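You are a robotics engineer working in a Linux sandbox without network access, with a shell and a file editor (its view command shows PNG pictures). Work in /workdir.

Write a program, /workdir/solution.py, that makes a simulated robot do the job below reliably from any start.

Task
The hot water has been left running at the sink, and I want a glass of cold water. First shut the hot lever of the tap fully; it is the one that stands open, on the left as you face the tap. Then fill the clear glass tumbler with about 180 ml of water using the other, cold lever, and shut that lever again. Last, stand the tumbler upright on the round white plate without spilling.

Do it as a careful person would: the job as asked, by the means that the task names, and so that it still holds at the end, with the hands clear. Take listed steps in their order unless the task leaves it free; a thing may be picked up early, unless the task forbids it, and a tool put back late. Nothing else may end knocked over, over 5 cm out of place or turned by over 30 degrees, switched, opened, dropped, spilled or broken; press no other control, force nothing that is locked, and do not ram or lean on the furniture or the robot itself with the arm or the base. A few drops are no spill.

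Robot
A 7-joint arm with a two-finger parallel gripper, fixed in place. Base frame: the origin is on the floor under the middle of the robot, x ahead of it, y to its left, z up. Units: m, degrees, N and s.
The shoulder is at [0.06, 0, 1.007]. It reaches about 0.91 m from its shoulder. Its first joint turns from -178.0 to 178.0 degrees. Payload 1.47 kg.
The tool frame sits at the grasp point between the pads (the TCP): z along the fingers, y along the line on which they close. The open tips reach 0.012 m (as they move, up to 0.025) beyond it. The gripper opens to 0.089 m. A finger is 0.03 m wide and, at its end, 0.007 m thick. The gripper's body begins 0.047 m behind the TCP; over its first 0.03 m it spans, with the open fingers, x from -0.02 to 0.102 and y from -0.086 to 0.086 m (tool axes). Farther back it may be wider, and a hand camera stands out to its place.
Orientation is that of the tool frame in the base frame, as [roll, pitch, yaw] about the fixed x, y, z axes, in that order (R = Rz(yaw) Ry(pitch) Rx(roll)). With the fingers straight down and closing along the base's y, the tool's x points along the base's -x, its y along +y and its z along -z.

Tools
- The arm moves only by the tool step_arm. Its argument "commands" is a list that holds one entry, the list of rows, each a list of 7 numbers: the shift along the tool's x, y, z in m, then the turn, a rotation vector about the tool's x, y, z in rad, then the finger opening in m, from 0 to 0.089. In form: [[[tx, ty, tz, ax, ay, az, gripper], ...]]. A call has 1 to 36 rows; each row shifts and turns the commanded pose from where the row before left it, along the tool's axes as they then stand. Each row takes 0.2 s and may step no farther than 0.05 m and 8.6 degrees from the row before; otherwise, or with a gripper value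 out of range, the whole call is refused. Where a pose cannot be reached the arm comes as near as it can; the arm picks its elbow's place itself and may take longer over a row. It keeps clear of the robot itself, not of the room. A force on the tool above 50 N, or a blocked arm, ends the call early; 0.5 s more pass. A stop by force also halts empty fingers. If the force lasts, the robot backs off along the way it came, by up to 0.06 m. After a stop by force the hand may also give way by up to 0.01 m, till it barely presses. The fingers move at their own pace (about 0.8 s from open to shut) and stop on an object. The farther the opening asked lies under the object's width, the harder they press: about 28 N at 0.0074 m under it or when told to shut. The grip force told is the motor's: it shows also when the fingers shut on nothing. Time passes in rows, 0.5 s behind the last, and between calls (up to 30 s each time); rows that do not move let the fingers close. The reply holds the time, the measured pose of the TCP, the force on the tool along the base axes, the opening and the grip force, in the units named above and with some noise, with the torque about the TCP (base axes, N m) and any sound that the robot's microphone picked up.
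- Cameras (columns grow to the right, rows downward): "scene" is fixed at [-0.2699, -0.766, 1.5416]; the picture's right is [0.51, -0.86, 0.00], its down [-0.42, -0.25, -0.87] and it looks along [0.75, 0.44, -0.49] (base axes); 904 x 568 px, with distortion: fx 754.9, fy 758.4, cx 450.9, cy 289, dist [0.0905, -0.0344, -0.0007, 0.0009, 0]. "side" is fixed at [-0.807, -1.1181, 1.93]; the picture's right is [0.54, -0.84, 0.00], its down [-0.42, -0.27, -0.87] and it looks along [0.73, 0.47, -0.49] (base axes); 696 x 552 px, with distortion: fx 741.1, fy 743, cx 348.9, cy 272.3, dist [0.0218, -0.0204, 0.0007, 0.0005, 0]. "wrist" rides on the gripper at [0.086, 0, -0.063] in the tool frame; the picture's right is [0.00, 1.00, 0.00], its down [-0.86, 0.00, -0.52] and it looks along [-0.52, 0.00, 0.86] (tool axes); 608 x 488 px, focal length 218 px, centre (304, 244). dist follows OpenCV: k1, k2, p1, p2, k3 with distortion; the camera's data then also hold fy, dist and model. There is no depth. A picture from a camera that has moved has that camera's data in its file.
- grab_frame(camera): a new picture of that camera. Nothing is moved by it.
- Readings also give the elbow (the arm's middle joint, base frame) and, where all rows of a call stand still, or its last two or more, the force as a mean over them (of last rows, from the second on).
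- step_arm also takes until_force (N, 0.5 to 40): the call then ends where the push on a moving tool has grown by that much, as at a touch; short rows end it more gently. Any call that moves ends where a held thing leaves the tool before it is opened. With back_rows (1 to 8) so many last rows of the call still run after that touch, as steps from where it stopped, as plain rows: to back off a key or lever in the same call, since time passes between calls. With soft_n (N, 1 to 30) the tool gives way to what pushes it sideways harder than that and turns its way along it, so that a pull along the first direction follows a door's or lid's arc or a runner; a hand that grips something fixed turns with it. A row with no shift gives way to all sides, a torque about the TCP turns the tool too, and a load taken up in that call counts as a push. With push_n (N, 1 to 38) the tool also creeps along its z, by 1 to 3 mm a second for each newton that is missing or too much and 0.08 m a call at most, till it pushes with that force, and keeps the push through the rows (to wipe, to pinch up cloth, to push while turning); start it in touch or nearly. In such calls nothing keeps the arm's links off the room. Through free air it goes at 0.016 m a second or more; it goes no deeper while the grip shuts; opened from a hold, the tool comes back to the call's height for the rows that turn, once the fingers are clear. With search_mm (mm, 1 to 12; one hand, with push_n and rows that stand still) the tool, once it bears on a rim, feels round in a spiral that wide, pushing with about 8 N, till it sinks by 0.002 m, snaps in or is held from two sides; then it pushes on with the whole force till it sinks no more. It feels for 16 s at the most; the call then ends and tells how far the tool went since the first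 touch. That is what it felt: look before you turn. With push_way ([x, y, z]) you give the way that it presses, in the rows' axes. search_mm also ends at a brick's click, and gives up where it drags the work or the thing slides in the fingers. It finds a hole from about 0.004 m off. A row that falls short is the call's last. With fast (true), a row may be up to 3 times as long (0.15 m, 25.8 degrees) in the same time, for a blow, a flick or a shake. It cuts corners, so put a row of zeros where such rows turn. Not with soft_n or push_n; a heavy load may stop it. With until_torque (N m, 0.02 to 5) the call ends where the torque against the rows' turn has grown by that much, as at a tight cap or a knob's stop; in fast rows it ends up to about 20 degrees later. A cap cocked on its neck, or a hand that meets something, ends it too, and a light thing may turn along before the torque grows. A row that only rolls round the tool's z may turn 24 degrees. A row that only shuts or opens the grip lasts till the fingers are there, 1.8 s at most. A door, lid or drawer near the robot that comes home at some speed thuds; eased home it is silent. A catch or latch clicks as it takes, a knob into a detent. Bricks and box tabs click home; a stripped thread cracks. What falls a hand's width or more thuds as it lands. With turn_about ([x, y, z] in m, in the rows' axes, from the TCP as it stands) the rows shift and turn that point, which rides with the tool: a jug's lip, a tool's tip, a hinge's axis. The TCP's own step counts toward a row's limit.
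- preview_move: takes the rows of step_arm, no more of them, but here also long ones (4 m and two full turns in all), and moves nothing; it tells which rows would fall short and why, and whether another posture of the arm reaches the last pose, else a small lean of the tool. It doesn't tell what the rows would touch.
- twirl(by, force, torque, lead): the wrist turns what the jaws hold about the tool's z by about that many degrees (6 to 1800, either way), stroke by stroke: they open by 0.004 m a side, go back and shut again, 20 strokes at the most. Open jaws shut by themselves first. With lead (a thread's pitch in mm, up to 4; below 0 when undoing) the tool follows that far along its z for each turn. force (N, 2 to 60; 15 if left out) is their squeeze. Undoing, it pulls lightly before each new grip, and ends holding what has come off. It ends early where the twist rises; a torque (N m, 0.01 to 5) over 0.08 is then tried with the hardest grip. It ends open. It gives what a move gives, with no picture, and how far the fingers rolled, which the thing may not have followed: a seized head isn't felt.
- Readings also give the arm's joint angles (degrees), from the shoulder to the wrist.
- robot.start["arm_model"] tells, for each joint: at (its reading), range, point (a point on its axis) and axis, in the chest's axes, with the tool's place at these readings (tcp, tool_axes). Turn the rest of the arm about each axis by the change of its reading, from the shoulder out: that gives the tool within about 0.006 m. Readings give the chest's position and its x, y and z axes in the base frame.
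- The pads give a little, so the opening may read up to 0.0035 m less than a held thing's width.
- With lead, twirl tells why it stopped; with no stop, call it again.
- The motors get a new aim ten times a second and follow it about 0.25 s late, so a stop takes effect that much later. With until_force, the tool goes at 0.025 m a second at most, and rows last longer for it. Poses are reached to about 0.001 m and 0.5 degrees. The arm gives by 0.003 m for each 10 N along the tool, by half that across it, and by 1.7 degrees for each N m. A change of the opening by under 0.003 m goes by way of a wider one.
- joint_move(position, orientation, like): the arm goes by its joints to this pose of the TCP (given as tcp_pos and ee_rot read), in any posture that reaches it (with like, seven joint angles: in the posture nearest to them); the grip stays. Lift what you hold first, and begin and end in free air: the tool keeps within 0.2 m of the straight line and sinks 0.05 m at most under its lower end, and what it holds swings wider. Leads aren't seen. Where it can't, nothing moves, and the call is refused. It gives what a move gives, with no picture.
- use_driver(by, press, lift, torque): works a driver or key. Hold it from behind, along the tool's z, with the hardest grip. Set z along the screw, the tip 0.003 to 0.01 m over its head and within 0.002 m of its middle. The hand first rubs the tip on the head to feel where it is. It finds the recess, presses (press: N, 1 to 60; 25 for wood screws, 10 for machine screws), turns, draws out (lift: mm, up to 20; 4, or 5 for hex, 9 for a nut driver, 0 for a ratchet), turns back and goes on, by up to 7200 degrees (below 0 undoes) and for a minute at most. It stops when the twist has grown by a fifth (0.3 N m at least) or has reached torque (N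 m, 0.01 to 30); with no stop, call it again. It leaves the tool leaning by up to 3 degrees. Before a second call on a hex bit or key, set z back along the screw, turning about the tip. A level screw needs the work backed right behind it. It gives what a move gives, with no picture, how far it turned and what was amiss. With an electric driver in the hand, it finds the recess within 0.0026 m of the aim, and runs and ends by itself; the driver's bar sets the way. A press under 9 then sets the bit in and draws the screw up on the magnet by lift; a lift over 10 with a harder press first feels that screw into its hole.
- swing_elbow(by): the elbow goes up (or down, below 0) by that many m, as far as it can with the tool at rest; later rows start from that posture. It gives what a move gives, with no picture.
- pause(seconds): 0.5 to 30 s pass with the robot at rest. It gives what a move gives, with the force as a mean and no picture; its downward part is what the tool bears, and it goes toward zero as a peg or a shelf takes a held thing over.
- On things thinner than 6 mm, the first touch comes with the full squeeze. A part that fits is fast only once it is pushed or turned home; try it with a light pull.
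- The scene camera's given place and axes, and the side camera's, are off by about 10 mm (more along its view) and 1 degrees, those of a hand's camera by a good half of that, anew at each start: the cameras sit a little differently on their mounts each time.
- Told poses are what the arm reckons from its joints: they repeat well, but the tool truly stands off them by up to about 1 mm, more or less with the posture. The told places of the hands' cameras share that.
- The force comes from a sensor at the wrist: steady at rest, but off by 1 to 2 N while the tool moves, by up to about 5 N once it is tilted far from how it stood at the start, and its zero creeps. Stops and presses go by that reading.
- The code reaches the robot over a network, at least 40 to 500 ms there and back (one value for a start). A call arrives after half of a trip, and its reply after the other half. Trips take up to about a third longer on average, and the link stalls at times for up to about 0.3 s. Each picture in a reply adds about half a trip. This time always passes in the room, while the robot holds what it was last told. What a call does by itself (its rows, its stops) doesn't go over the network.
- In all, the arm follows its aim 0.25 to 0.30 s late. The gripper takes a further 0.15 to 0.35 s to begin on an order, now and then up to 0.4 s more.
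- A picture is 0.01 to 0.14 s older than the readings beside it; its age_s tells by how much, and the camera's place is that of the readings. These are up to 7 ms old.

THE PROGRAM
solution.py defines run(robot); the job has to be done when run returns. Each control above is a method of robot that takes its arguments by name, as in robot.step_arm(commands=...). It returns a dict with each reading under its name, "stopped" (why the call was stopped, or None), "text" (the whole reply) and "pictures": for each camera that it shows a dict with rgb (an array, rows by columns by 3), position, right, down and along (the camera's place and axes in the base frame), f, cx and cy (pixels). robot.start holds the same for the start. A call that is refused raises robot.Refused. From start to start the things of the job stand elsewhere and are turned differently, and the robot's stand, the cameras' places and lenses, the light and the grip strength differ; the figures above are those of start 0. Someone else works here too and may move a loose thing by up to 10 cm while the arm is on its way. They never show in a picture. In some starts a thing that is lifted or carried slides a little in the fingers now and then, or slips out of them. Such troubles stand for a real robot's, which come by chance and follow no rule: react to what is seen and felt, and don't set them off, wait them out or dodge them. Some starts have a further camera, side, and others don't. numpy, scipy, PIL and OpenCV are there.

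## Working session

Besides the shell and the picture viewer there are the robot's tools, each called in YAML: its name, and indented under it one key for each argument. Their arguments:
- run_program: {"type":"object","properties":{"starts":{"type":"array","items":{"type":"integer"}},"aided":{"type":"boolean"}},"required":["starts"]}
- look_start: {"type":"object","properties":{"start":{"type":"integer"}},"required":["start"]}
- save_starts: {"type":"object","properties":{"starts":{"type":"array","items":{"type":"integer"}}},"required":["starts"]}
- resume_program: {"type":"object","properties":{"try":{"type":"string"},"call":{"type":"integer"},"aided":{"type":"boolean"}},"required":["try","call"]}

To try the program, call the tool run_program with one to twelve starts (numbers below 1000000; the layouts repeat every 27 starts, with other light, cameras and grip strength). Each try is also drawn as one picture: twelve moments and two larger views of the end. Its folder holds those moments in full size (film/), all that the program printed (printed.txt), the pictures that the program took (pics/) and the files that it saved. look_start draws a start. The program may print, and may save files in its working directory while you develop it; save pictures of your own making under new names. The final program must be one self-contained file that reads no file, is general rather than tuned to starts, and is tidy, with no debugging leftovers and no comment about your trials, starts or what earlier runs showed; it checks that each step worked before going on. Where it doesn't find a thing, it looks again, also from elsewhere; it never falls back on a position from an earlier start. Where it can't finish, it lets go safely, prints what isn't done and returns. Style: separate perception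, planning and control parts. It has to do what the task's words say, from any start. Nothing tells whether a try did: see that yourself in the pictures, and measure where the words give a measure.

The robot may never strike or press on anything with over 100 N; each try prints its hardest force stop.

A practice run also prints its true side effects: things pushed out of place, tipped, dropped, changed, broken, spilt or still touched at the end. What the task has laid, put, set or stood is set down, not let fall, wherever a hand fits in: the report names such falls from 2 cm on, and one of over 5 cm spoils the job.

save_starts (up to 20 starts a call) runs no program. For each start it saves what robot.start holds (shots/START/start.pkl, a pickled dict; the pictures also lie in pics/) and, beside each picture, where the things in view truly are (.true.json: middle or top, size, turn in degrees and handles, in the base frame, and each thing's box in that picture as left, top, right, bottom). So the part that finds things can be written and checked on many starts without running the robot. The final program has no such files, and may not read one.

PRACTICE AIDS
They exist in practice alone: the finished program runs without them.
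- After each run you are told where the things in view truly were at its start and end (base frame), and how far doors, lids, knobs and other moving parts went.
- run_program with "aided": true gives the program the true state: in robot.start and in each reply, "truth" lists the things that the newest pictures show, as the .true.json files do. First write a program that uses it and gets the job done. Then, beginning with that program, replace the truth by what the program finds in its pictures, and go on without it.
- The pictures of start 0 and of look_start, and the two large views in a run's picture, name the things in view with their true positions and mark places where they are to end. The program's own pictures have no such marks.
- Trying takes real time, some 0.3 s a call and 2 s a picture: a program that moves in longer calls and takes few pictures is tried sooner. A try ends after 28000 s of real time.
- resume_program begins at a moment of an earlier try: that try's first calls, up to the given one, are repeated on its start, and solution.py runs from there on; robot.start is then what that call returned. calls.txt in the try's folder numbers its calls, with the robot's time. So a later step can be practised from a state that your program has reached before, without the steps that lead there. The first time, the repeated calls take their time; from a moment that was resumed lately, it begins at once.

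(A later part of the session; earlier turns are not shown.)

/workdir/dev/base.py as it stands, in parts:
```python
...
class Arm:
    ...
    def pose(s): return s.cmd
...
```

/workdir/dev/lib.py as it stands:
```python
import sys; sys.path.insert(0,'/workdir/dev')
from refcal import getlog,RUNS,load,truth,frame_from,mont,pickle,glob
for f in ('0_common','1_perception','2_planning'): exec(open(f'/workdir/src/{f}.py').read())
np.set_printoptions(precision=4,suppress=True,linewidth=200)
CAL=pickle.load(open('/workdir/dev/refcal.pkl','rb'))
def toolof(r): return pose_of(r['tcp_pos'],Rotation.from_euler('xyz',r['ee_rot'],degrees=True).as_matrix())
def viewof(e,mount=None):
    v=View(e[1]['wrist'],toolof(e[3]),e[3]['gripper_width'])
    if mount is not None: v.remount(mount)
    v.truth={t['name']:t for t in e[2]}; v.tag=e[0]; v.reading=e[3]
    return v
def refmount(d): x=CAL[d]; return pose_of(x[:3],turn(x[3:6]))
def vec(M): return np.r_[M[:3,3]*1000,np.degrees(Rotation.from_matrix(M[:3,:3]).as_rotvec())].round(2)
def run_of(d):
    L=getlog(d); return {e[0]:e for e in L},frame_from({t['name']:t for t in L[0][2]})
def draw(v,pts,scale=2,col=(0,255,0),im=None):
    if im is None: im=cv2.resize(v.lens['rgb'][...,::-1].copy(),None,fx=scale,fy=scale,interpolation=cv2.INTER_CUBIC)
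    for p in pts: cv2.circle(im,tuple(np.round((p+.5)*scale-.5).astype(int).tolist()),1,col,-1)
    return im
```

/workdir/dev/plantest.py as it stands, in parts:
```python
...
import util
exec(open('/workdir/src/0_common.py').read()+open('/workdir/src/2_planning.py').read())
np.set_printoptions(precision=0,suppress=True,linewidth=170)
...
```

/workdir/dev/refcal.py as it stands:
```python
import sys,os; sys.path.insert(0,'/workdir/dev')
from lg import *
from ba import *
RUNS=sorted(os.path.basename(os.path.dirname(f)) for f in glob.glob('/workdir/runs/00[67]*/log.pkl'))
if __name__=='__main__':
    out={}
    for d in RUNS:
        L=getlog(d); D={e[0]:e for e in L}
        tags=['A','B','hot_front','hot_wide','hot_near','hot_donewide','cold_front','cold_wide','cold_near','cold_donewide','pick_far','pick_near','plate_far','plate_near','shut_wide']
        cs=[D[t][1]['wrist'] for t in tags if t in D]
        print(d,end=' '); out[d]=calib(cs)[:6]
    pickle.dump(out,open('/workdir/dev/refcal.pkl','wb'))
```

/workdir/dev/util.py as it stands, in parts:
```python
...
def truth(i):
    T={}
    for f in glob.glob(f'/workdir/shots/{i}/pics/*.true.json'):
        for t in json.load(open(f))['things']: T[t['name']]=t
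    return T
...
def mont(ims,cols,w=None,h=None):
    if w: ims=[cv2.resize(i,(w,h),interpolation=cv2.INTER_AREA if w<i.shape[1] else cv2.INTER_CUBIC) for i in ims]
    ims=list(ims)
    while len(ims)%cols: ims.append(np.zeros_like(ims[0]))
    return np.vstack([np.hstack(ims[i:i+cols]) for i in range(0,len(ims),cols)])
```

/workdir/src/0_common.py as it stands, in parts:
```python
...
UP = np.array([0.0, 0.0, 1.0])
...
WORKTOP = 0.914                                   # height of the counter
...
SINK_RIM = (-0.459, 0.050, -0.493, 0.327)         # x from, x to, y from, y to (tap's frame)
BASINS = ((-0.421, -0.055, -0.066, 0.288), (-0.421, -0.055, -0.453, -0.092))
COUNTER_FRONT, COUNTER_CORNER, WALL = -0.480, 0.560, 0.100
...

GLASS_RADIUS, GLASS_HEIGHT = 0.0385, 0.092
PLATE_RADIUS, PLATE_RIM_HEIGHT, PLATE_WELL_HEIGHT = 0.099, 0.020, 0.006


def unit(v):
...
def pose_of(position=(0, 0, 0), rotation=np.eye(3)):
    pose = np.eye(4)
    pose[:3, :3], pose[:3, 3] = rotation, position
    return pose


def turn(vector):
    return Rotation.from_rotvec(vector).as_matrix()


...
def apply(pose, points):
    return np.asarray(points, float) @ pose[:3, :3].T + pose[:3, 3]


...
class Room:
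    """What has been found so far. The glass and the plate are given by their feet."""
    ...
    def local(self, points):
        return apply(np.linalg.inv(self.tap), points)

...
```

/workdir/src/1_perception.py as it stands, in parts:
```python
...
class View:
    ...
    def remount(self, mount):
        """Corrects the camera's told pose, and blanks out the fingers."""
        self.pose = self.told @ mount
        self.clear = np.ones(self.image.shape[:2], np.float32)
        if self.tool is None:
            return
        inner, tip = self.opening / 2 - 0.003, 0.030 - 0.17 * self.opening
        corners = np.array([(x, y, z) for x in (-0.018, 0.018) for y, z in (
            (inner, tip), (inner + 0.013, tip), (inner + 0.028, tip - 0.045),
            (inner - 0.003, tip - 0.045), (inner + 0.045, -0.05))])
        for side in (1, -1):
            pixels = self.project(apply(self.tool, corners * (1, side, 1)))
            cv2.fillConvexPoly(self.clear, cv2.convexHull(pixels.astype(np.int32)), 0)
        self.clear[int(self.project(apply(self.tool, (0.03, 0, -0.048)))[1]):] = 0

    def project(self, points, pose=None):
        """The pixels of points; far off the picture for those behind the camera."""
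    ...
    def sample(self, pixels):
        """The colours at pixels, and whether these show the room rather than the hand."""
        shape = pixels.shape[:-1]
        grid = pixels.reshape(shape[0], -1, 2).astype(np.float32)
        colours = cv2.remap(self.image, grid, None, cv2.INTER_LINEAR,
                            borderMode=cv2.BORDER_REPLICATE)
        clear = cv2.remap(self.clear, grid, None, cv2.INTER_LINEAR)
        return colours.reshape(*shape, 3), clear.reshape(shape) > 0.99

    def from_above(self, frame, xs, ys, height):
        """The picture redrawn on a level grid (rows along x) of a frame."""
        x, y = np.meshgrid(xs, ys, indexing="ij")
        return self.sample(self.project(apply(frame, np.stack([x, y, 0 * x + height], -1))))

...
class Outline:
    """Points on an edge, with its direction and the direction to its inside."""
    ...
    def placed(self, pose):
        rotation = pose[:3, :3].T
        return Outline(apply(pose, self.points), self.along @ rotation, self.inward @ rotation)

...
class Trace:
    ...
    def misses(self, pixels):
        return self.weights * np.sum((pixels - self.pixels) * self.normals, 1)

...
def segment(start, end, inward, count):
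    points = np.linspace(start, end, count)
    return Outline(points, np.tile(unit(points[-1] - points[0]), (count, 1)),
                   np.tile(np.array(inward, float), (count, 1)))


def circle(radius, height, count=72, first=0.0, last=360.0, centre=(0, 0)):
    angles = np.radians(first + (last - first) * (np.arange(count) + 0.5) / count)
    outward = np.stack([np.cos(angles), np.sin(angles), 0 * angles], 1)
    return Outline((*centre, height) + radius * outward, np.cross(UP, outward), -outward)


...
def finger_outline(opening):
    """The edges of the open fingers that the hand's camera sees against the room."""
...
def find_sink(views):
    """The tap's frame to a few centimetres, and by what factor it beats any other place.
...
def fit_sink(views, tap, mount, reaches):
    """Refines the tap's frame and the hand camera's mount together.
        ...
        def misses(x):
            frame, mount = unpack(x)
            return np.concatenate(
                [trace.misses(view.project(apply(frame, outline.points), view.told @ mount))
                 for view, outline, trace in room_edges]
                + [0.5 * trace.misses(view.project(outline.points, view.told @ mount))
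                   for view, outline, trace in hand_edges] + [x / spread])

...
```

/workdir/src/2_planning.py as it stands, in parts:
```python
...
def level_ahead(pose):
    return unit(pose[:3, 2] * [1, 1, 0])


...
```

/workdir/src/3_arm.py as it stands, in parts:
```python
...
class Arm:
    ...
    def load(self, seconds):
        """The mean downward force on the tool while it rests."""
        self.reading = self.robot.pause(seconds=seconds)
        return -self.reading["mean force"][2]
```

View /workdir/v/p.png

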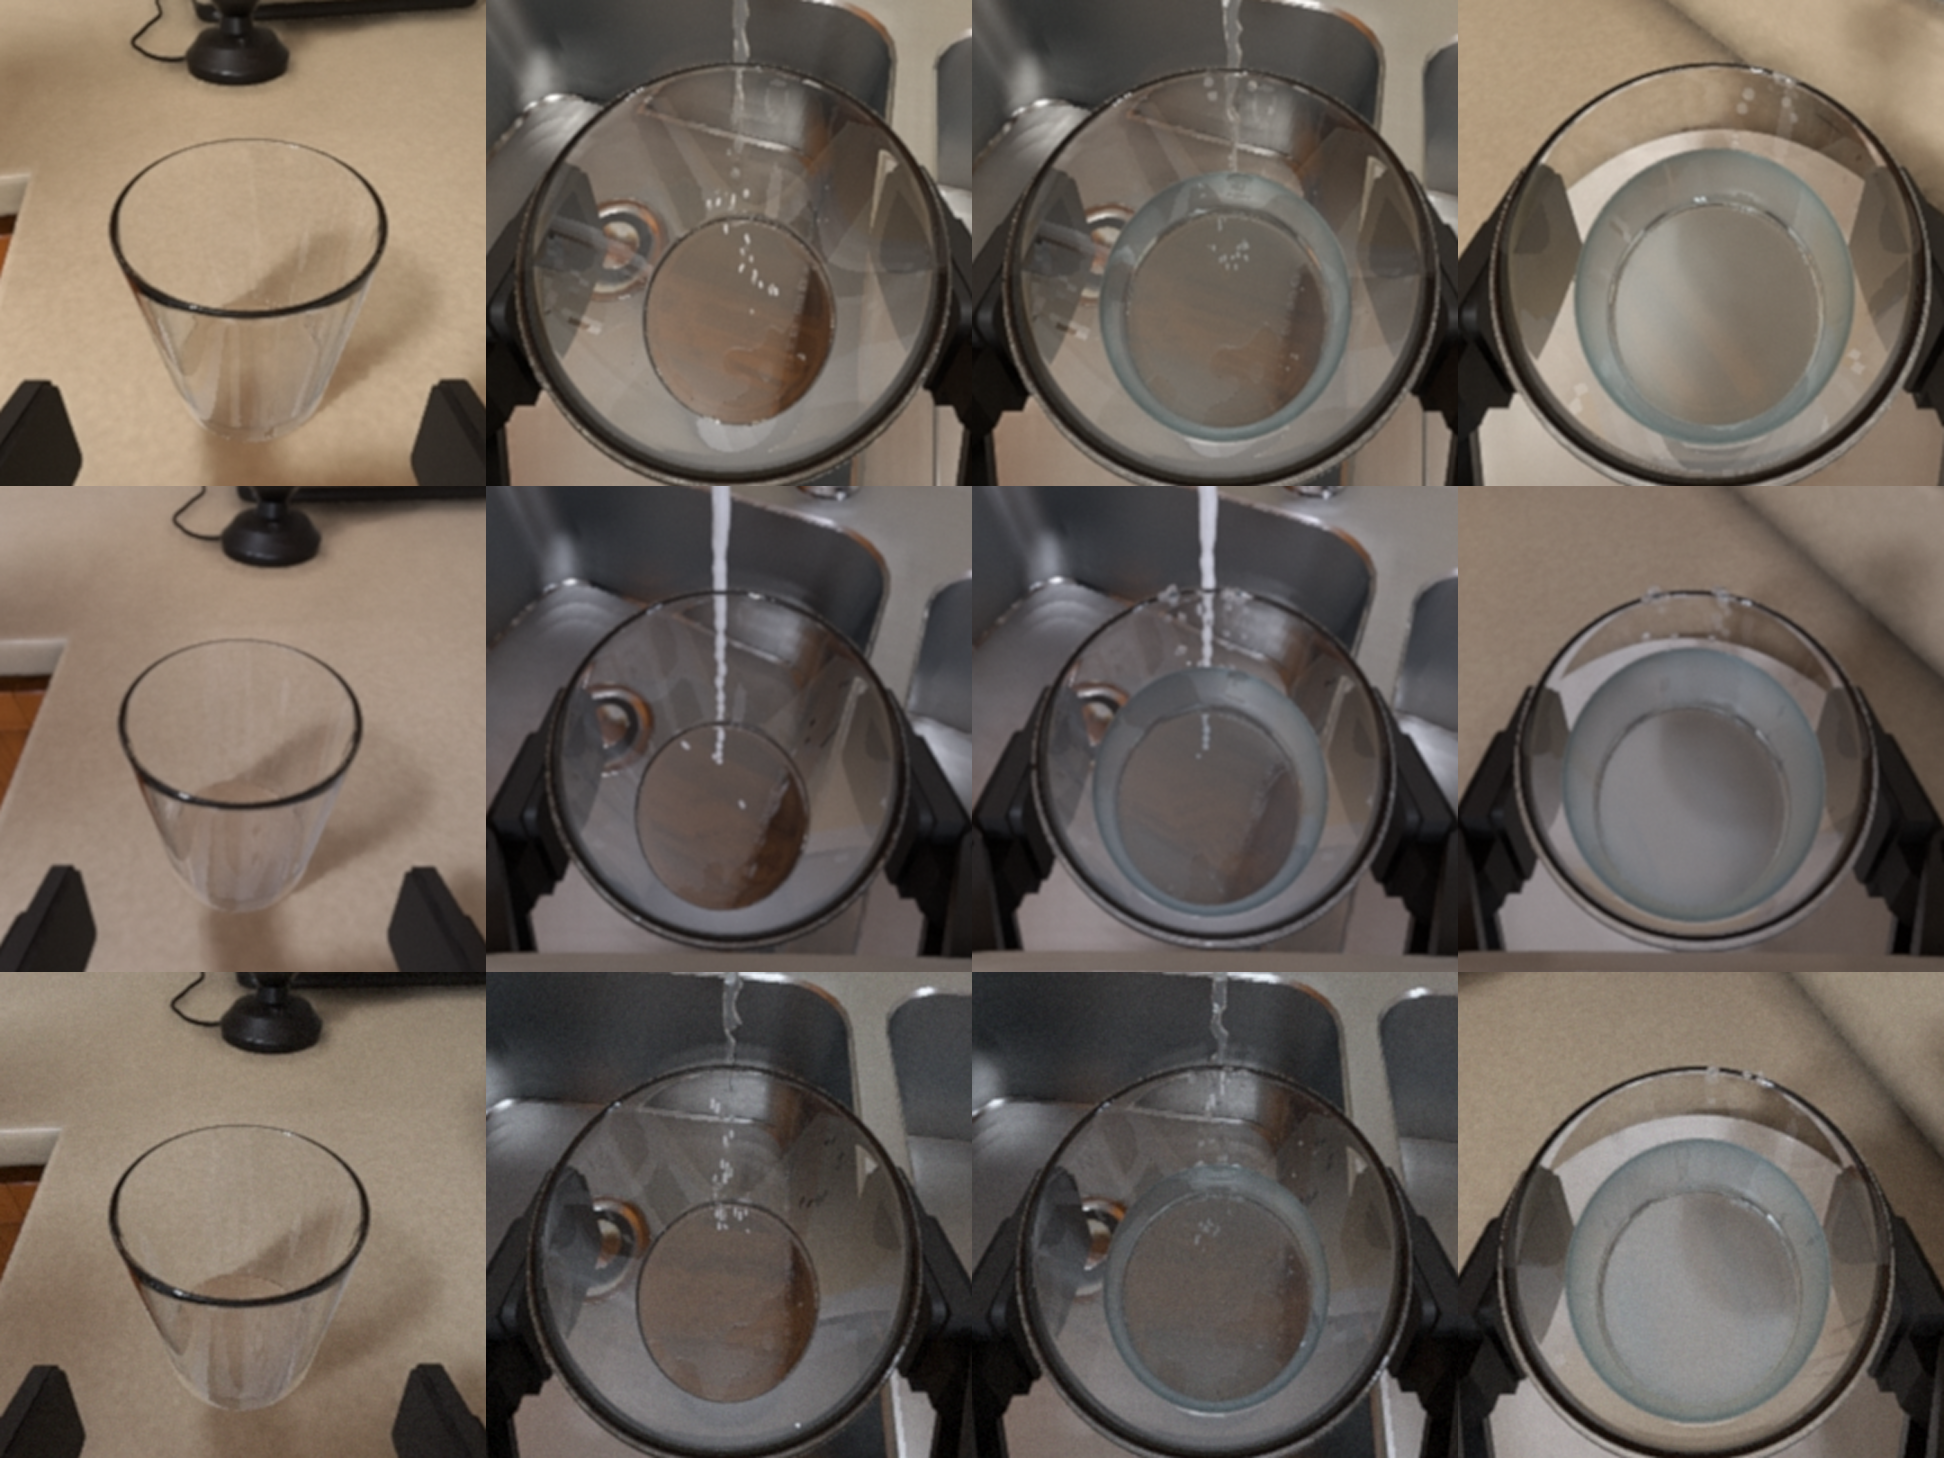

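```bash
cd /workdir; python3 - <<'EOF'
s=open('src/1_perception.py').read()
s=s.replace("(inner - 0.003, tip - 0.045), (inner + 0.045, -0.05))])","(inner - 0.003, tip - 0.045), (0.086, -0.04))])")
s+='''

def ring_colours(view, centres, radius, band, rotation=np.eye(3)):
    """Colours just outside, on and just inside circles; and where these are in clear view."""
    ring = circle(1.0, 0.0, 36).points @ rotation.T
    colours, clear = zip(*(view.sample(view.project(centres[:, None] + (radius + step) * ring))
                           for step in (band, 0.0, -band)))
    return colours, np.all(clear, 0)


def rim_evidence(view, centres, radius, rotation=np.eye(3)):
    """How much of a thin dark ring there is round each centre (0 to 1)."""
    band = 0.0015 + 0.008 * np.linalg.norm(centres.mean(0) - view.pose[:3, 3])
    colours, clear = ring_colours(view, centres, radius, band, rotation)
    outer, on, inner = (c.mean(2) for c in colours)
    return np.mean(clear * np.clip((np.minimum(outer, inner) - on) / 0.06, 0, 1), 1)


def disc_evidence(view, centres, radius):
    """How much of a white disc's edge there is round each centre (0 to 1)."""
    (outer, _, inner), clear = ring_colours(view, centres, radius, 0.008)
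    return np.mean(clear * np.clip((inner - outer)[..., 2] / 0.15, -1, 1), 1)


def counter_grid(room, step, near=None):
    """Places on the counter where a thing could stand: all, or those round a last known one."""
    if near is None:
        x, y = np.meshgrid(np.arange(-0.48, WALL, step), np.arange(-0.8, 0.95, step))
    else:
        x, y = np.meshgrid(*(c + np.arange(-0.13, 0.13, step) for c in room.local(near)[:2]))
    x0, x1, y0, y1 = *BASINS[0][:2], BASINS[1][2], BASINS[0][3]
    keep = ~((x0 < x) & (x < x1) & (y0 < y) & (y < y1))
    return apply(room.tap, np.stack([x[keep], y[keep], np.full(keep.sum(), WORKTOP)], 1))


def fit_round_thing(view, feet, scores, outline, response, reach):
    """Fits an outline at the likeliest feet. Gives the best foot and its support."""
    found = []
    for _ in range(4):
        foot = first = feet[np.argmax(scores)]
        scores = np.where(np.linalg.norm(feet - first, axis=1) < 0.02, -1, scores)
        for within in (reach, 2.5):
            trace = view.trace(outline.placed(pose_of(foot)), within, response)
            shift = least_squares(
                lambda x: np.r_[trace.misses(view.project(outline.points + foot + (*x, 0))), x],
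                np.zeros(2), loss="cauchy", x_scale=0.001).x
            foot = foot + (*shift, 0)
        found.append((trace.support(view.project(outline.points + foot), 1.2), foot))
    support, foot = max(found, key=lambda entry: entry[0])
    return foot, support


GLASS_RIM = circle(RIM_RADIUS, RIM_HEIGHT)
GLASS_FLOOR = circle(FLOOR_RADIUS, FLOOR_HEIGHT)
PLATE_EDGE = circle(PLATE_RADIUS, PLATE_RIM_HEIGHT, 90)


def find_glass(view, room, near=None):
    """The foot of the glass as it stands on the counter, and the support for it."""
    feet = counter_grid(room, 0.003 if near is None else 0.002, near)
    scores = rim_evidence(view, feet + RIM_HEIGHT * UP, RIM_RADIUS)
    return fit_round_thing(view, feet, scores, GLASS_RIM, dark_line, 4)


def find_plate(view, room, near=None):
    """The point of the counter under the plate's middle, and the support for it."""
    feet = counter_grid(room, 0.005, near)
    scores = disc_evidence(view, feet + PLATE_RIM_HEIGHT * UP, PLATE_RADIUS)
    return fit_round_thing(view, feet, scores, PLATE_EDGE, whiter_inside, 7)
'''
open('src/1_perception.py','w').write(s)
s=open('src/0_common.py').read()
s=s.replace("GLASS_RADIUS, GLASS_HEIGHT = 0.0385, 0.092\n","GLASS_RADIUS, GLASS_HEIGHT = 0.0385, 0.092\nRIM_RADIUS, RIM_HEIGHT = 0.0375, 0.091            # the glass's dark lip\nFLOOR_RADIUS, FLOOR_HEIGHT = 0.033, 0.010         # its floor inside\n")
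open('src/0_common.py','w').write(s)
EOF
cd dev; cat > mkcal.py <<'EOF'
from lib import *
out={}
for d in RUNS:
    D,M=run_of(d)
    V=[viewof(D[k]) for k in ('start','A','B','hot_front')]
    F,sc=find_sink(V[:3]); F,m,sup=fit_sink(V,F,np.eye(4),(12,8,5,3,2)); out[d]=(F,m)
    print(d,'tap err',vec(np.linalg.inv(M)@F)[[0,1,5]],'mount-ref',vec(m)-vec(refmount(d)),round(sup,2))
pickle.dump(out,open('fit.pkl','wb'))
EOF
python3 mkcal.py >/dev/null; cat > t_glass.py <<'EOF'
from lib import *
import time
FIT=pickle.load(open('fit.pkl','rb'))
for d in RUNS:
    D,M=run_of(d); F,m=FIT[d]; room=Room(F); o=[]; t0=time.time()
    for t in ('A','pick_far','pick_near','pick2_far','pick2_near'):
        if t not in D: continue
        v=viewof(D[t],m); g=np.r_[v.truth['tumbler']['centre'][:2],WORKTOP]
        f,s=find_glass(v,room,None if t=='A' else g+[.03,.05,0]); a=level_ahead(v.tool); o.append(f'{t} {1000*(f-g)@a:5.1f} {1000*(f-g)@np.cross(UP,a):5.1f} s{s:.2f}')
    print(d,' | '.join(o),round(time.time()-t0,1)); o=[]
    p=np.r_[[t for t in D['start'][2] if t['name']=='plate'][0]['top'][:2],WORKTOP]
    for t in ('A','B','pick2_far','pick2_up','plate_over','plate_far'):
        if t not in D: continue
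        v=viewof(D[t],m); f,s=find_plate(v,room,None if t=='A' else p+[.03,.05,0]); o.append(f'{t} {1000*np.linalg.norm(f-p):5.1f} s{s:.2f}')
    print('      plate',' | '.join(o))
EOF
python3 t_glass.py
```

```text
Traceback (most recent call last):
  File "/workdir/dev/t_glass.py", line 9, in <module>
    f,s=find_glass(v,room,None if t=='A' else g+[.03,.05,0]); a=level_ahead(v.tool); o.append(f'{t} {1000*(f-g)@a:5.1f} {1000*(f-g)@np.cross(UP,a):5.1f} s{s:.2f}')
        ~~~~~~~~~~^^^^^^^^^^^^^^^^^^^^^^^^^^^^^^^^^^^^^^^^^^
  File "<string>", line 319, in find_glass
  File "<string>", line 272, in rim_evidence
  File "<string>", line 264, in ring_colours
  File "<string>", line 264, in <genexpr>
  File "<string>", line 50, in sample
cv2.error: OpenCV(4.12.0) /io/opencv/modules/imgproc/src/imgwarp.cpp:1713: error: (-215:Assertion failed) dst.cols < SHRT_MAX && dst.rows < SHRT_MAX && src.cols < SHRT_MAX && src.rows < SHRT_MAX in function 'remap'
```

```bash
cd /workdir; python3 - <<'EOF'
s=open('src/1_perception.py').read()
a=s.index('        shape = pixels.shape[:-1]'); b=s.index('    def from_above')
s=s[:a]+'''        shape, count = pixels.shape[:-1], pixels.size // 2
        grid = np.resize(pixels.astype(np.float32), (count // 1024 + 1, 1024, 2))
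        colours = cv2.remap(self.image, grid, None, cv2.INTER_LINEAR,
                            borderMode=cv2.BORDER_REPLICATE).reshape(-1, 3)
        clear = cv2.remap(self.clear, grid, None, cv2.INTER_LINEAR).ravel() > 0.99
        return colours[:count].reshape(*shape, 3), clear[:count].reshape(shape)

'''+s[b:]
open('src/1_perception.py','w').write(s)
EOF
cd dev; python3 t_glass.py
```

```text
006_start16 A   0.6  -0.5 s0.81 | pick_far  -1.2  -1.5 s0.50 | pick_near 158.1  10.4 s0.50 | pick2_far  -1.4  -1.9 s0.53 | pick2_near 157.8  10.4 s0.46 1.6
      plate A   0.8 s1.00 | B   2.4 s0.59 | pick2_far   1.9 s0.73 | pick2_up   3.5 s0.64 | plate_over 171.9 s0.33 | plate_far   2.1 s0.64
006_start3 A  -0.8  -0.4 s1.00 | pick_far  -0.3   0.7 s0.60 | pick_near   4.1   0.5 s0.52 | pick2_far   0.3   0.0 s0.57 | pick2_near   5.4  -0.2 s0.49 1.4
      plate A   2.1 s1.00 | B   1.3 s0.64 | pick2_far   3.2 s0.52 | pick2_up   3.2 s0.32 | plate_over   2.9 s0.24 | plate_far   1.2 s0.62
007_start0 A   0.5  -0.0 s0.90 | pick_far  -3.2  -0.3 s0.59 | pick_near   2.0   0.1 s0.49 | pick2_far  -2.7  -0.2 s0.57 | pick2_near  -3.1  -0.3 s0.45 1.3
      plate A   1.4 s1.00 | B   0.1 s0.67 | pick2_far   0.2 s0.59 | pick2_up   1.8 s0.49 | plate_over   0.7 s0.23 | plate_far   1.3 s0.47
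007_start11 A  -0.2  -1.3 s1.00 | pick_far  -2.2   0.3 s0.60 | pick_near   2.3   0.4 s0.52 | pick2_far  -2.8  -0.6 s0.58 | pick2_near   1.9  -0.4 s0.55 1.5
      plate A   2.0 s1.00 | B   2.6 s0.60 | pick2_far   2.3 s0.78 | pick2_up   1.4 s0.40 | plate_over   0.8 s0.24 | plate_far   1.8 s0.52
007_start13 A  -1.6   0.1 s1.00 | pick_far  -0.6   1.7 s0.58 | pick_near 177.7   2.4 s0.48 | pick2_far  -1.0   1.5 s0.58 | pick2_near   3.8   1.5 s0.51 1.5
      plate A   3.3 s1.00 | B   1.1 s0.64 | pick2_far   3.9 s0.72 | pick2_up   3.5 s0.42 | plate_over 153.7 s0.19 | plate_far   1.6 s0.54
007_start2 A   1.0  -0.3 s1.00 | pick_far  -1.4  -0.9 s0.58 | pick_near 163.1  33.3 s0.35 1.2
      plate A   0.8 s1.00 | B   2.6 s0.70
007_start20 A   0.1  -3.1 s1.00 | pick_far  -3.0  -0.8 s0.64 | pick_near  -3.1  -0.6 s0.57 | pick2_far  -3.7  -0.8 s0.60 | pick2_near  -0.8  -0.5 s0.56 1.3
      plate A   3.8 s1.00 | B   3.1 s0.91 | pick2_far   2.7 s0.32 | pick2_up 193.5 s0.06 | plate_over   2.0 s0.24 | plate_far   2.1 s0.72
007_start22 A   1.0  -2.6 s1.00 | pick_far  -3.1  -2.1 s0.60 | pick_near 161.2  37.6 s0.45 | pick2_far  -3.3  -2.7 s0.60 | pick2_near  -3.3  -2.5 s0.38 1.7
      plate A   3.6 s1.00 | B   4.6 s0.66 | pick2_far   4.3 s1.00 | pick2_up   4.1 s1.00 | plate_over 179.9 s0.31 | plate_far   3.8 s0.74
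007_start24 A  -0.9   0.2 s0.76 | pick_far  -0.1  -0.3 s0.57 | pick_near   3.6  -0.5 s0.52 | pick2_far  -0.8  -0.3 s0.54 | pick2_near 163.1 -11.0 s0.55 1.5
      plate A   3.0 s0.46 | B   0.1 s0.62 | pick2_far   1.5 s0.98 | pick2_up   2.6 s0.51 | plate_over 151.9 s0.27 | plate_far   0.6 s0.69<string>:271: RuntimeWarning: Mean of empty slice.
numpy/_core/_methods.py:136: RuntimeWarning: invalid value encountered in divide
  ret = um.true_divide(
Traceback (most recent call last):
  File "/workdir/dev/t_glass.py", line 9, in <module>
    f,s=find_glass(v,room,None if t=='A' else g+[.03,.05,0]); a=level_ahead(v.tool); o.append(f'{t} {1000*(f-g)@a:5.1f} {1000*(f-g)@np.cross(UP,a):5.1f} s{s:.2f}')
        ~~~~~~~~~~^^^^^^^^^^^^^^^^^^^^^^^^^^^^^^^^^^^^^^^^^^
  File "<string>", line 320, in find_glass
  File "<string>", line 298, in fit_round_thing
ValueError: attempt to get argmax of an empty sequence
```

```bash
cd /workdir/dev; cat > t_ov2.py <<'EOF'
from lib import *
FIT=pickle.load(open('fit.pkl','rb'))
ims=[]
for d in ('007_start20','007_start13'):
    D,M=run_of(d); F,m=FIT[d]
    for t in ('pick_far','pick_near','pick_in','fill3'):
        v=viewof(D[t],m); g=np.array(v.truth['tumbler']['centre'])-[0,0,.046]
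        c=v.project(g+[0,0,.08]); S=4 if t in('pick_far','pick_near') else 2
        im=draw(v,v.project(GLASS_RIM.points+g),S); draw(v,v.project(GLASS_FLOOR.points+g),S,(0,0,255),im)
        c=(c*S).astype(int); ims.append(cv2.copyMakeBorder(im,300,300,300,300,0)[c[1]+20:c[1]+580,c[0]+55:c[0]+545])
cv2.imwrite('/workdir/v/p.png',mont(ims,4))
EOF
python3 t_ov2.py
```

```text
(no output)
```

View /workdir/v/p.png

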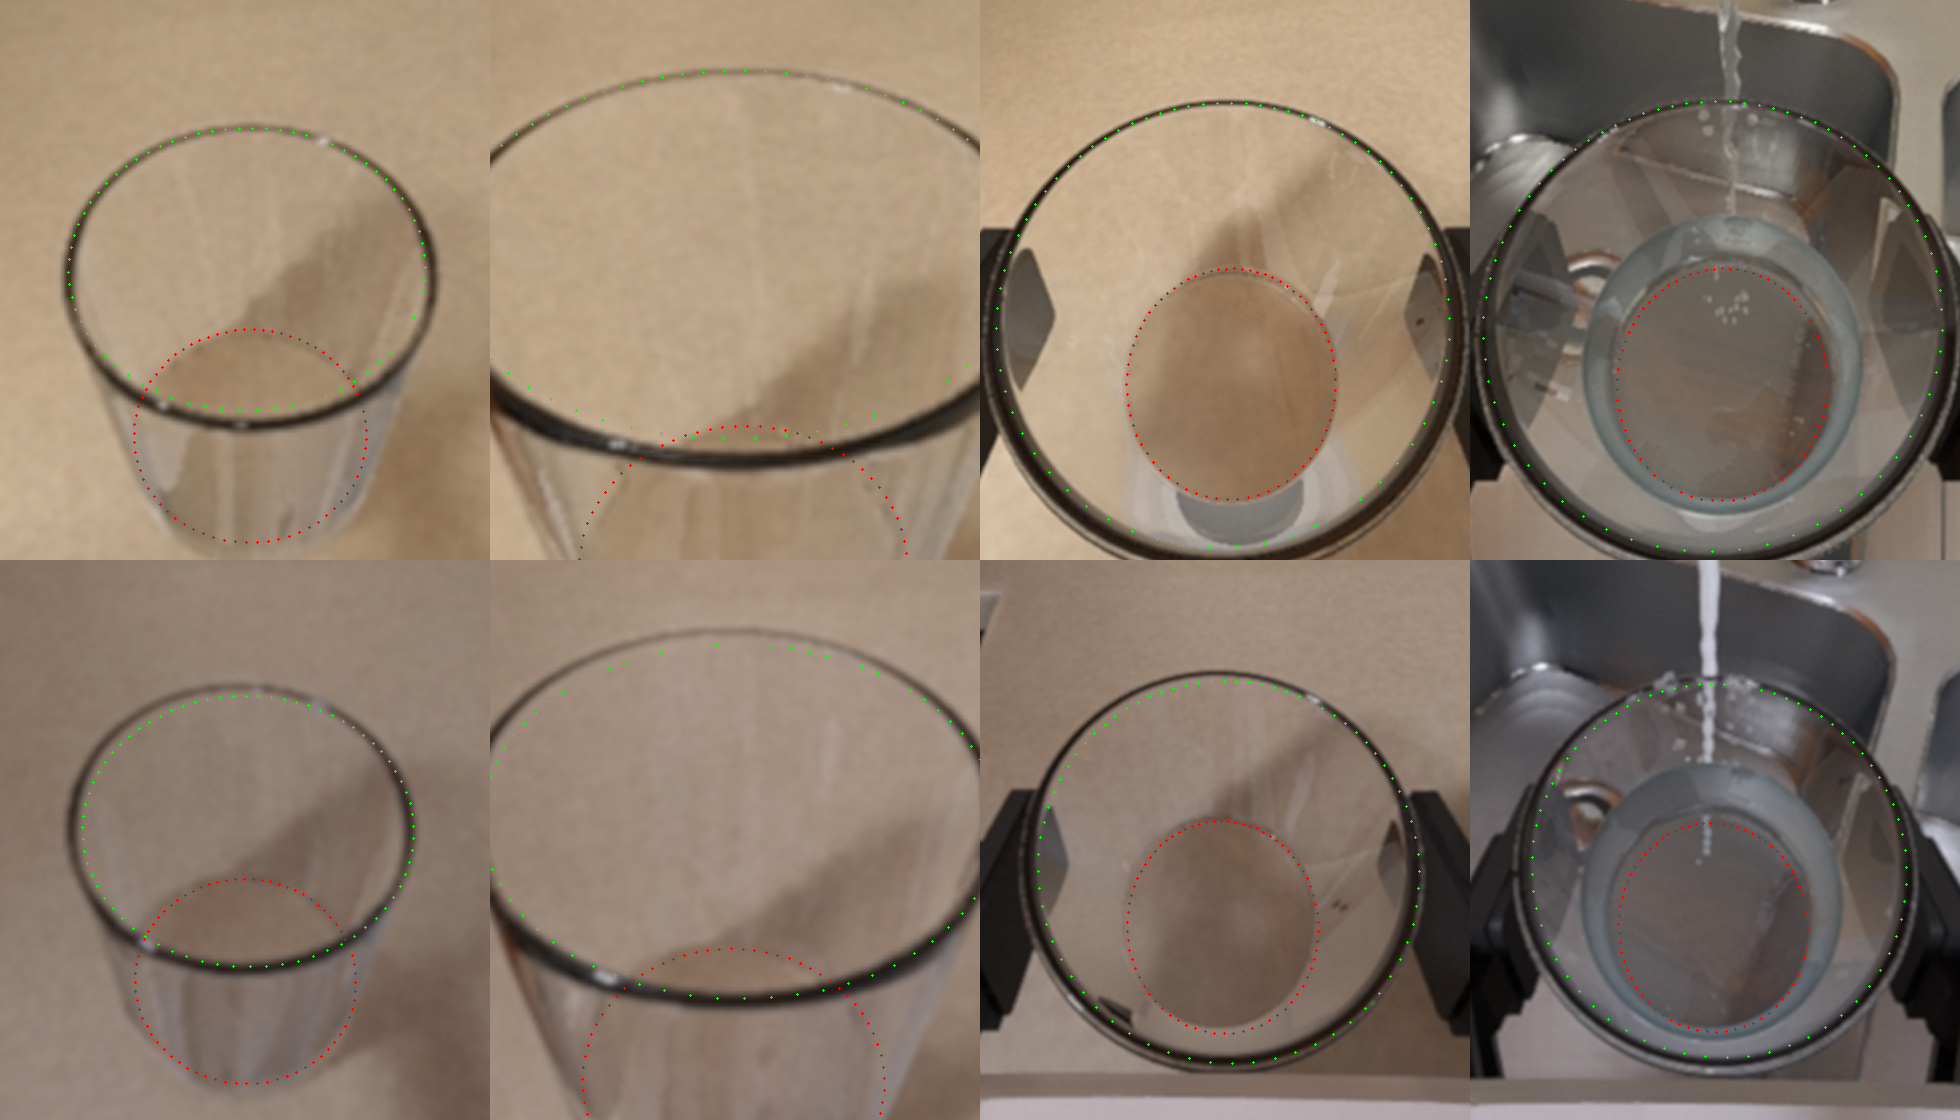

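```bash
cd /workdir; sed -i 's/RIM_RADIUS, RIM_HEIGHT = 0.0375, 0.091/RIM_RADIUS, RIM_HEIGHT = 0.0390, 0.091/' src/0_common.py; cd dev; cat > tune.py <<'EOF'
from lib import *
from scipy.sparse import lil_matrix
FIT=pickle.load(open('fit.pkl','rb'))
def wide_line(c): return 8*gaussian_filter1d(c.mean(2),3.5,axis=1,order=2)*2.5
G={}
def box(name,b,c):
    x0,x1,y0,y1=b; z=WORKTOP
    G[name+'x0']=segment((x0,y0+c,z),(x0,y1-c,z),(1,0,0),16);G[name+'x1']=segment((x1,y0+c,z),(x1,y1-c,z),(-1,0,0),16)
    G[name+'y0']=segment((x0+c,y0,z),(x1-c,y0,z),(0,1,0),16);G[name+'y1']=segment((x0+c,y1,z),(x1-c,y1,z),(0,-1,0),16)
box('L',BASINS[0],.05);box('R',BASINS[1],.05);box('O',SINK_RIM,.02)
G['glass']=circle(RIM_RADIUS,RIM_HEIGHT,36); G['plate']=circle(PLATE_RADIUS,PLATE_RIM_HEIGHT,36)
fo=finger_outline(0.089); n=len(fo.points)//2
for nm,(a,b) in dict(F1a=(0,5),F1b=(5,10),F2a=(10,15),F2b=(15,20),F3=(20,25),F4=(25,28)).items():
    i=np.r_[a:b,n+a:n+b]; G[nm]=Outline(fo.points[i],fo.along[i],fo.inward[i])
names=list(G); off=np.zeros((len(names),2)); runs=[]
for d in RUNS:
    D,M=run_of(d); p=np.r_[[t for t in D['start'][2] if t['name']=='plate'][0]['top'][:2],WORKTOP]
    tags=['start','A','B','hot_front','hot_wide','cold_front','cold_wide','pick_far','pick_near']+([] if d[4:] in('start2','start5','start7') else ['pick2_far','pick2_near','plate_far','plate_near'])
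    V=[viewof(D[k],FIT[d][1]) for k in tags]
    for v in V: v.lens={k:x for k,x in v.lens.items() if k!='rgb'}
    runs.append((d,M,p,V)); del D
X=np.array([np.r_[FIT[d][1][:3,3],Rotation.from_matrix(FIT[d][1][:3,:3]).as_rotvec(),0,0] for d in RUNS])
def model(k,off):
    o=G[names[k]]; return Outline(o.points+off[k,0]*o.inward+off[k,1]*(np.array([1.,0,0]) if names[k][0]=='F' else UP),o.along,o.inward)
for it,reach in enumerate((5,3,2,2)):
    obs=[]
    for r,(d,M,p,V) in enumerate(runs):
        for v in V:
            v.remount(pose_of(X[r,:3],turn(X[r,3:6])))
            for k,nm in enumerate(names):
                resp=darker_inside; mask=True; P=M
                if nm[0]=='O': resp=any_change
                if nm=='plate': P=pose_of(p); resp=whiter_inside
                if nm=='glass':
                    if v.tag not in('A','pick_far','pick_near','pick2_far','pick2_near','plate_far','plate_near'): continue
                    P=pose_of(np.array(v.truth['tumbler']['centre'])-[0,0,.046]); resp=wide_line if 'near' in v.tag else dark_line
                if nm[0]=='F':
                    if v.opening<.087: continue
                    P=v.tool; mask=False
                t=v.trace(model(k,off).placed(P),reach*(2 if nm[0]=='F' or nm=='glass' else 1),resp,mask)
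                if t.weights.sum()>2: obs.append((r,v,k,P,t))
    # Gauss-Newton, IRLS
    nx=X.size; N=nx+off.size
    for _ in range(4):
        H=np.zeros((N,N)); g=np.zeros(N); st={}
        for r,v,k,P,t in obs:
            def f(z):
                o=off.copy(); o[k]=z[8:]; pts=apply(P,model(k,o).points)
                if names[k][0]!='F': pts=pts+[z[6],z[7],0]
                return t.misses(v.project(pts,v.told@pose_of(z[:3],turn(z[3:6]))))
            z=np.r_[X[r],off[k]]; e=f(z); J=np.stack([(f(z+1e-5*np.eye(10)[i])-e)/1e-5 for i in range(10)],1)
            w=1/(1+(e/(reach/3))**2)*(0.3 if names[k][0]=='F' else 1); idx=np.r_[r*8:r*8+8,nx+2*k:nx+2*k+2]
            H[np.ix_(idx,idx)]+=J.T@(J*w[:,None]); g[idx]+=J.T@(w*e); st.setdefault(k,[]).extend(e[t.weights>.5])
        pr=np.r_[np.tile(np.r_[[.01]*6,.0001,.0001],len(X)),np.array([[.003,.0001 if n[0]=='F' else .0005] for n in names]).ravel()]; z=np.r_[X.ravel(),off.ravel()]
        z=z-np.linalg.solve(H+np.diag(1/pr**2),g+z/pr**2); X=z[:nx].reshape(X.shape); off=z[nx:].reshape(off.shape)
for k,nm in enumerate(names): print(nm,(off[k]*1000).round(2),len(st.get(k,[])),'mad',np.round(np.median(np.abs(st.get(k,[0]))),2))
out={}
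for r,d in enumerate(RUNS):
    out[d]=pose_of(X[r,:3],turn(X[r,3:6])); print(d,vec(out[d]),(X[r,6:]*1000).round(1),vec(out[d])-vec(FIT[d][1]))
pickle.dump(out,open('best.pkl','wb'))
EOF
time python3 tune.py
```

```text
Lx0 [ 1.1 -1. ] 453 mad 0.36
Lx1 [-4.33 -1.27] 1172 mad 0.33
Ly0 [-0.39 -0.54] 745 mad 1.01
Ly1 [-0.05 -0.61] 941 mad 0.43
Rx0 [ 1.33 -0.26] 233 mad 0.36
Rx1 [-2.93 -0.25] 933 mad 0.36
Ry0 [0.9  0.06] 196 mad 0.7
Ry1 [-1.26  0.03] 760 mad 0.41
Ox0 [0.79 0.31] 209 mad 0.65
Ox1 [0.96 1.57] 1164 mad 0.36
Oy0 [0.99 0.64] 253 mad 0.44
Oy1 [-0.64  1.13] 1016 mad 0.44
glass [-0.15  0.3 ] 2583 mad 0.59
plate [-1.22 -0.13] 3566 mad 0.38
F1a [ 0.89 -0.  ] 1075 mad 0.92
F1b [ 0.92 -0.  ] 1077 mad 0.89
F2a [ 0.04 -0.  ] 1076 mad 0.7
F2b [ 0.02 -0.  ] 1063 mad 0.79
F3 [-0.53  0.02] 1066 mad 0.86
F4 [ 1.41 -0.02] 648 mad 1.05
006_start16 [-3.08 -2.31 15.88  0.09 -0.17 -0.37] [ 0.1 -0.3] [-0.96  0.45 -0.38 -0.02  0.01  0.07]
006_start3 [-6.2   2.74 -5.78 -0.27 -0.05 -0.15] [-0.4  0.1] [-0.77  1.33 -1.23  0.1   0.1   0.02]
007_start0 [-0.76  2.05 -7.04 -0.35  0.22  0.37] [ 0.1 -0.1] [-0.06 -1.51 -0.04 -0.22  0.05 -0.04]
007_start11 [ 6.24 -1.12 -0.92 -0.09  0.35 -0.15] [0.3 0. ] [ 0.09 -0.59 -0.83 -0.11 -0.08 -0.09]
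007_start13 [-1.13 -1.6  -7.04  0.13 -0.64 -0.03] [-0.5  0.2] [ 0.58  0.43 -0.86  0.1   0.02  0.01]
007_start2 [ 1.39 -6.   -2.15 -0.38 -0.32  0.04] [ 0.3 -0. ] [-0.33 -0.1  -0.44 -0.13  0.05  0.02]
007_start20 [ 2.33  5.5   7.18 -0.22 -0.22  0.06] [ 0.1 -0.5] [ 0.25 -1.07 -1.27 -0.07 -0.22 -0.05]
007_start22 [ 3.28  0.97  8.16 -0.56  0.11 -0.09] [-0.  -0.6] [-0.76 -0.56 -0.85  0.   -0.16 -0.15]
007_start24 [-4.79 -0.51  2.32  0.26 -0.11  0.23] [0. 0.] [-0.28  0.81 -1.46 -0.02  0.09  0.18]
007_start5 [-0.96  8.97 -4.98  0.34  0.51 -0.03] [0.  0.2] [-0.24  0.57 -0.94  0.   -0.02 -0.02]
007_start7 [-1.93 -1.66  6.68 -0.08 -0.11  0.22] [-0.1  0.2] [ 0.62  1.04 -0.63  0.08  0.02  0.04]
007_start9 [ 1.89 -2.37  0.26 -0.05  0.37  0.09] [-0.2  0.2] [ 1.53  0.11 -0.41  0.08 -0.21 -0.06]
real	0m17.927s
user	0m17.235s
sys	0m0.872s
```

```bash
cd /workdir; ls; ls src dev runs; wc -l src/*
```

```text
dev
pics
runs
shots
solution.py
src
start0
v
dev:
avg.py
ba.py
base.py
best.pkl
collect.py
e1.py
e2.py
e3.py
fit.pkl
kin.py
lg.py
lib.py
mkcal.py
plantest.py
pm.py
refcal.pkl
refcal.py
slip1.py
t_coarse.py
t_fit.py
t_glass.py
t_ov.py
t_ov2.py
top.py
tune.py
util.py

runs:
003_start1
004_start1
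005_start1
006_start16
006_start3
007_start0
007_start11
007_start13
007_start2
007_start20
007_start22
007_start24
007_start5
007_start7
007_start9
008_start7

src:
0_common.py
1_perception.py
2_planning.py
3_arm.py
  128 src/0_common.py
  327 src/1_perception.py
  315 src/2_planning.py
   73 src/3_arm.py
  843 total
```

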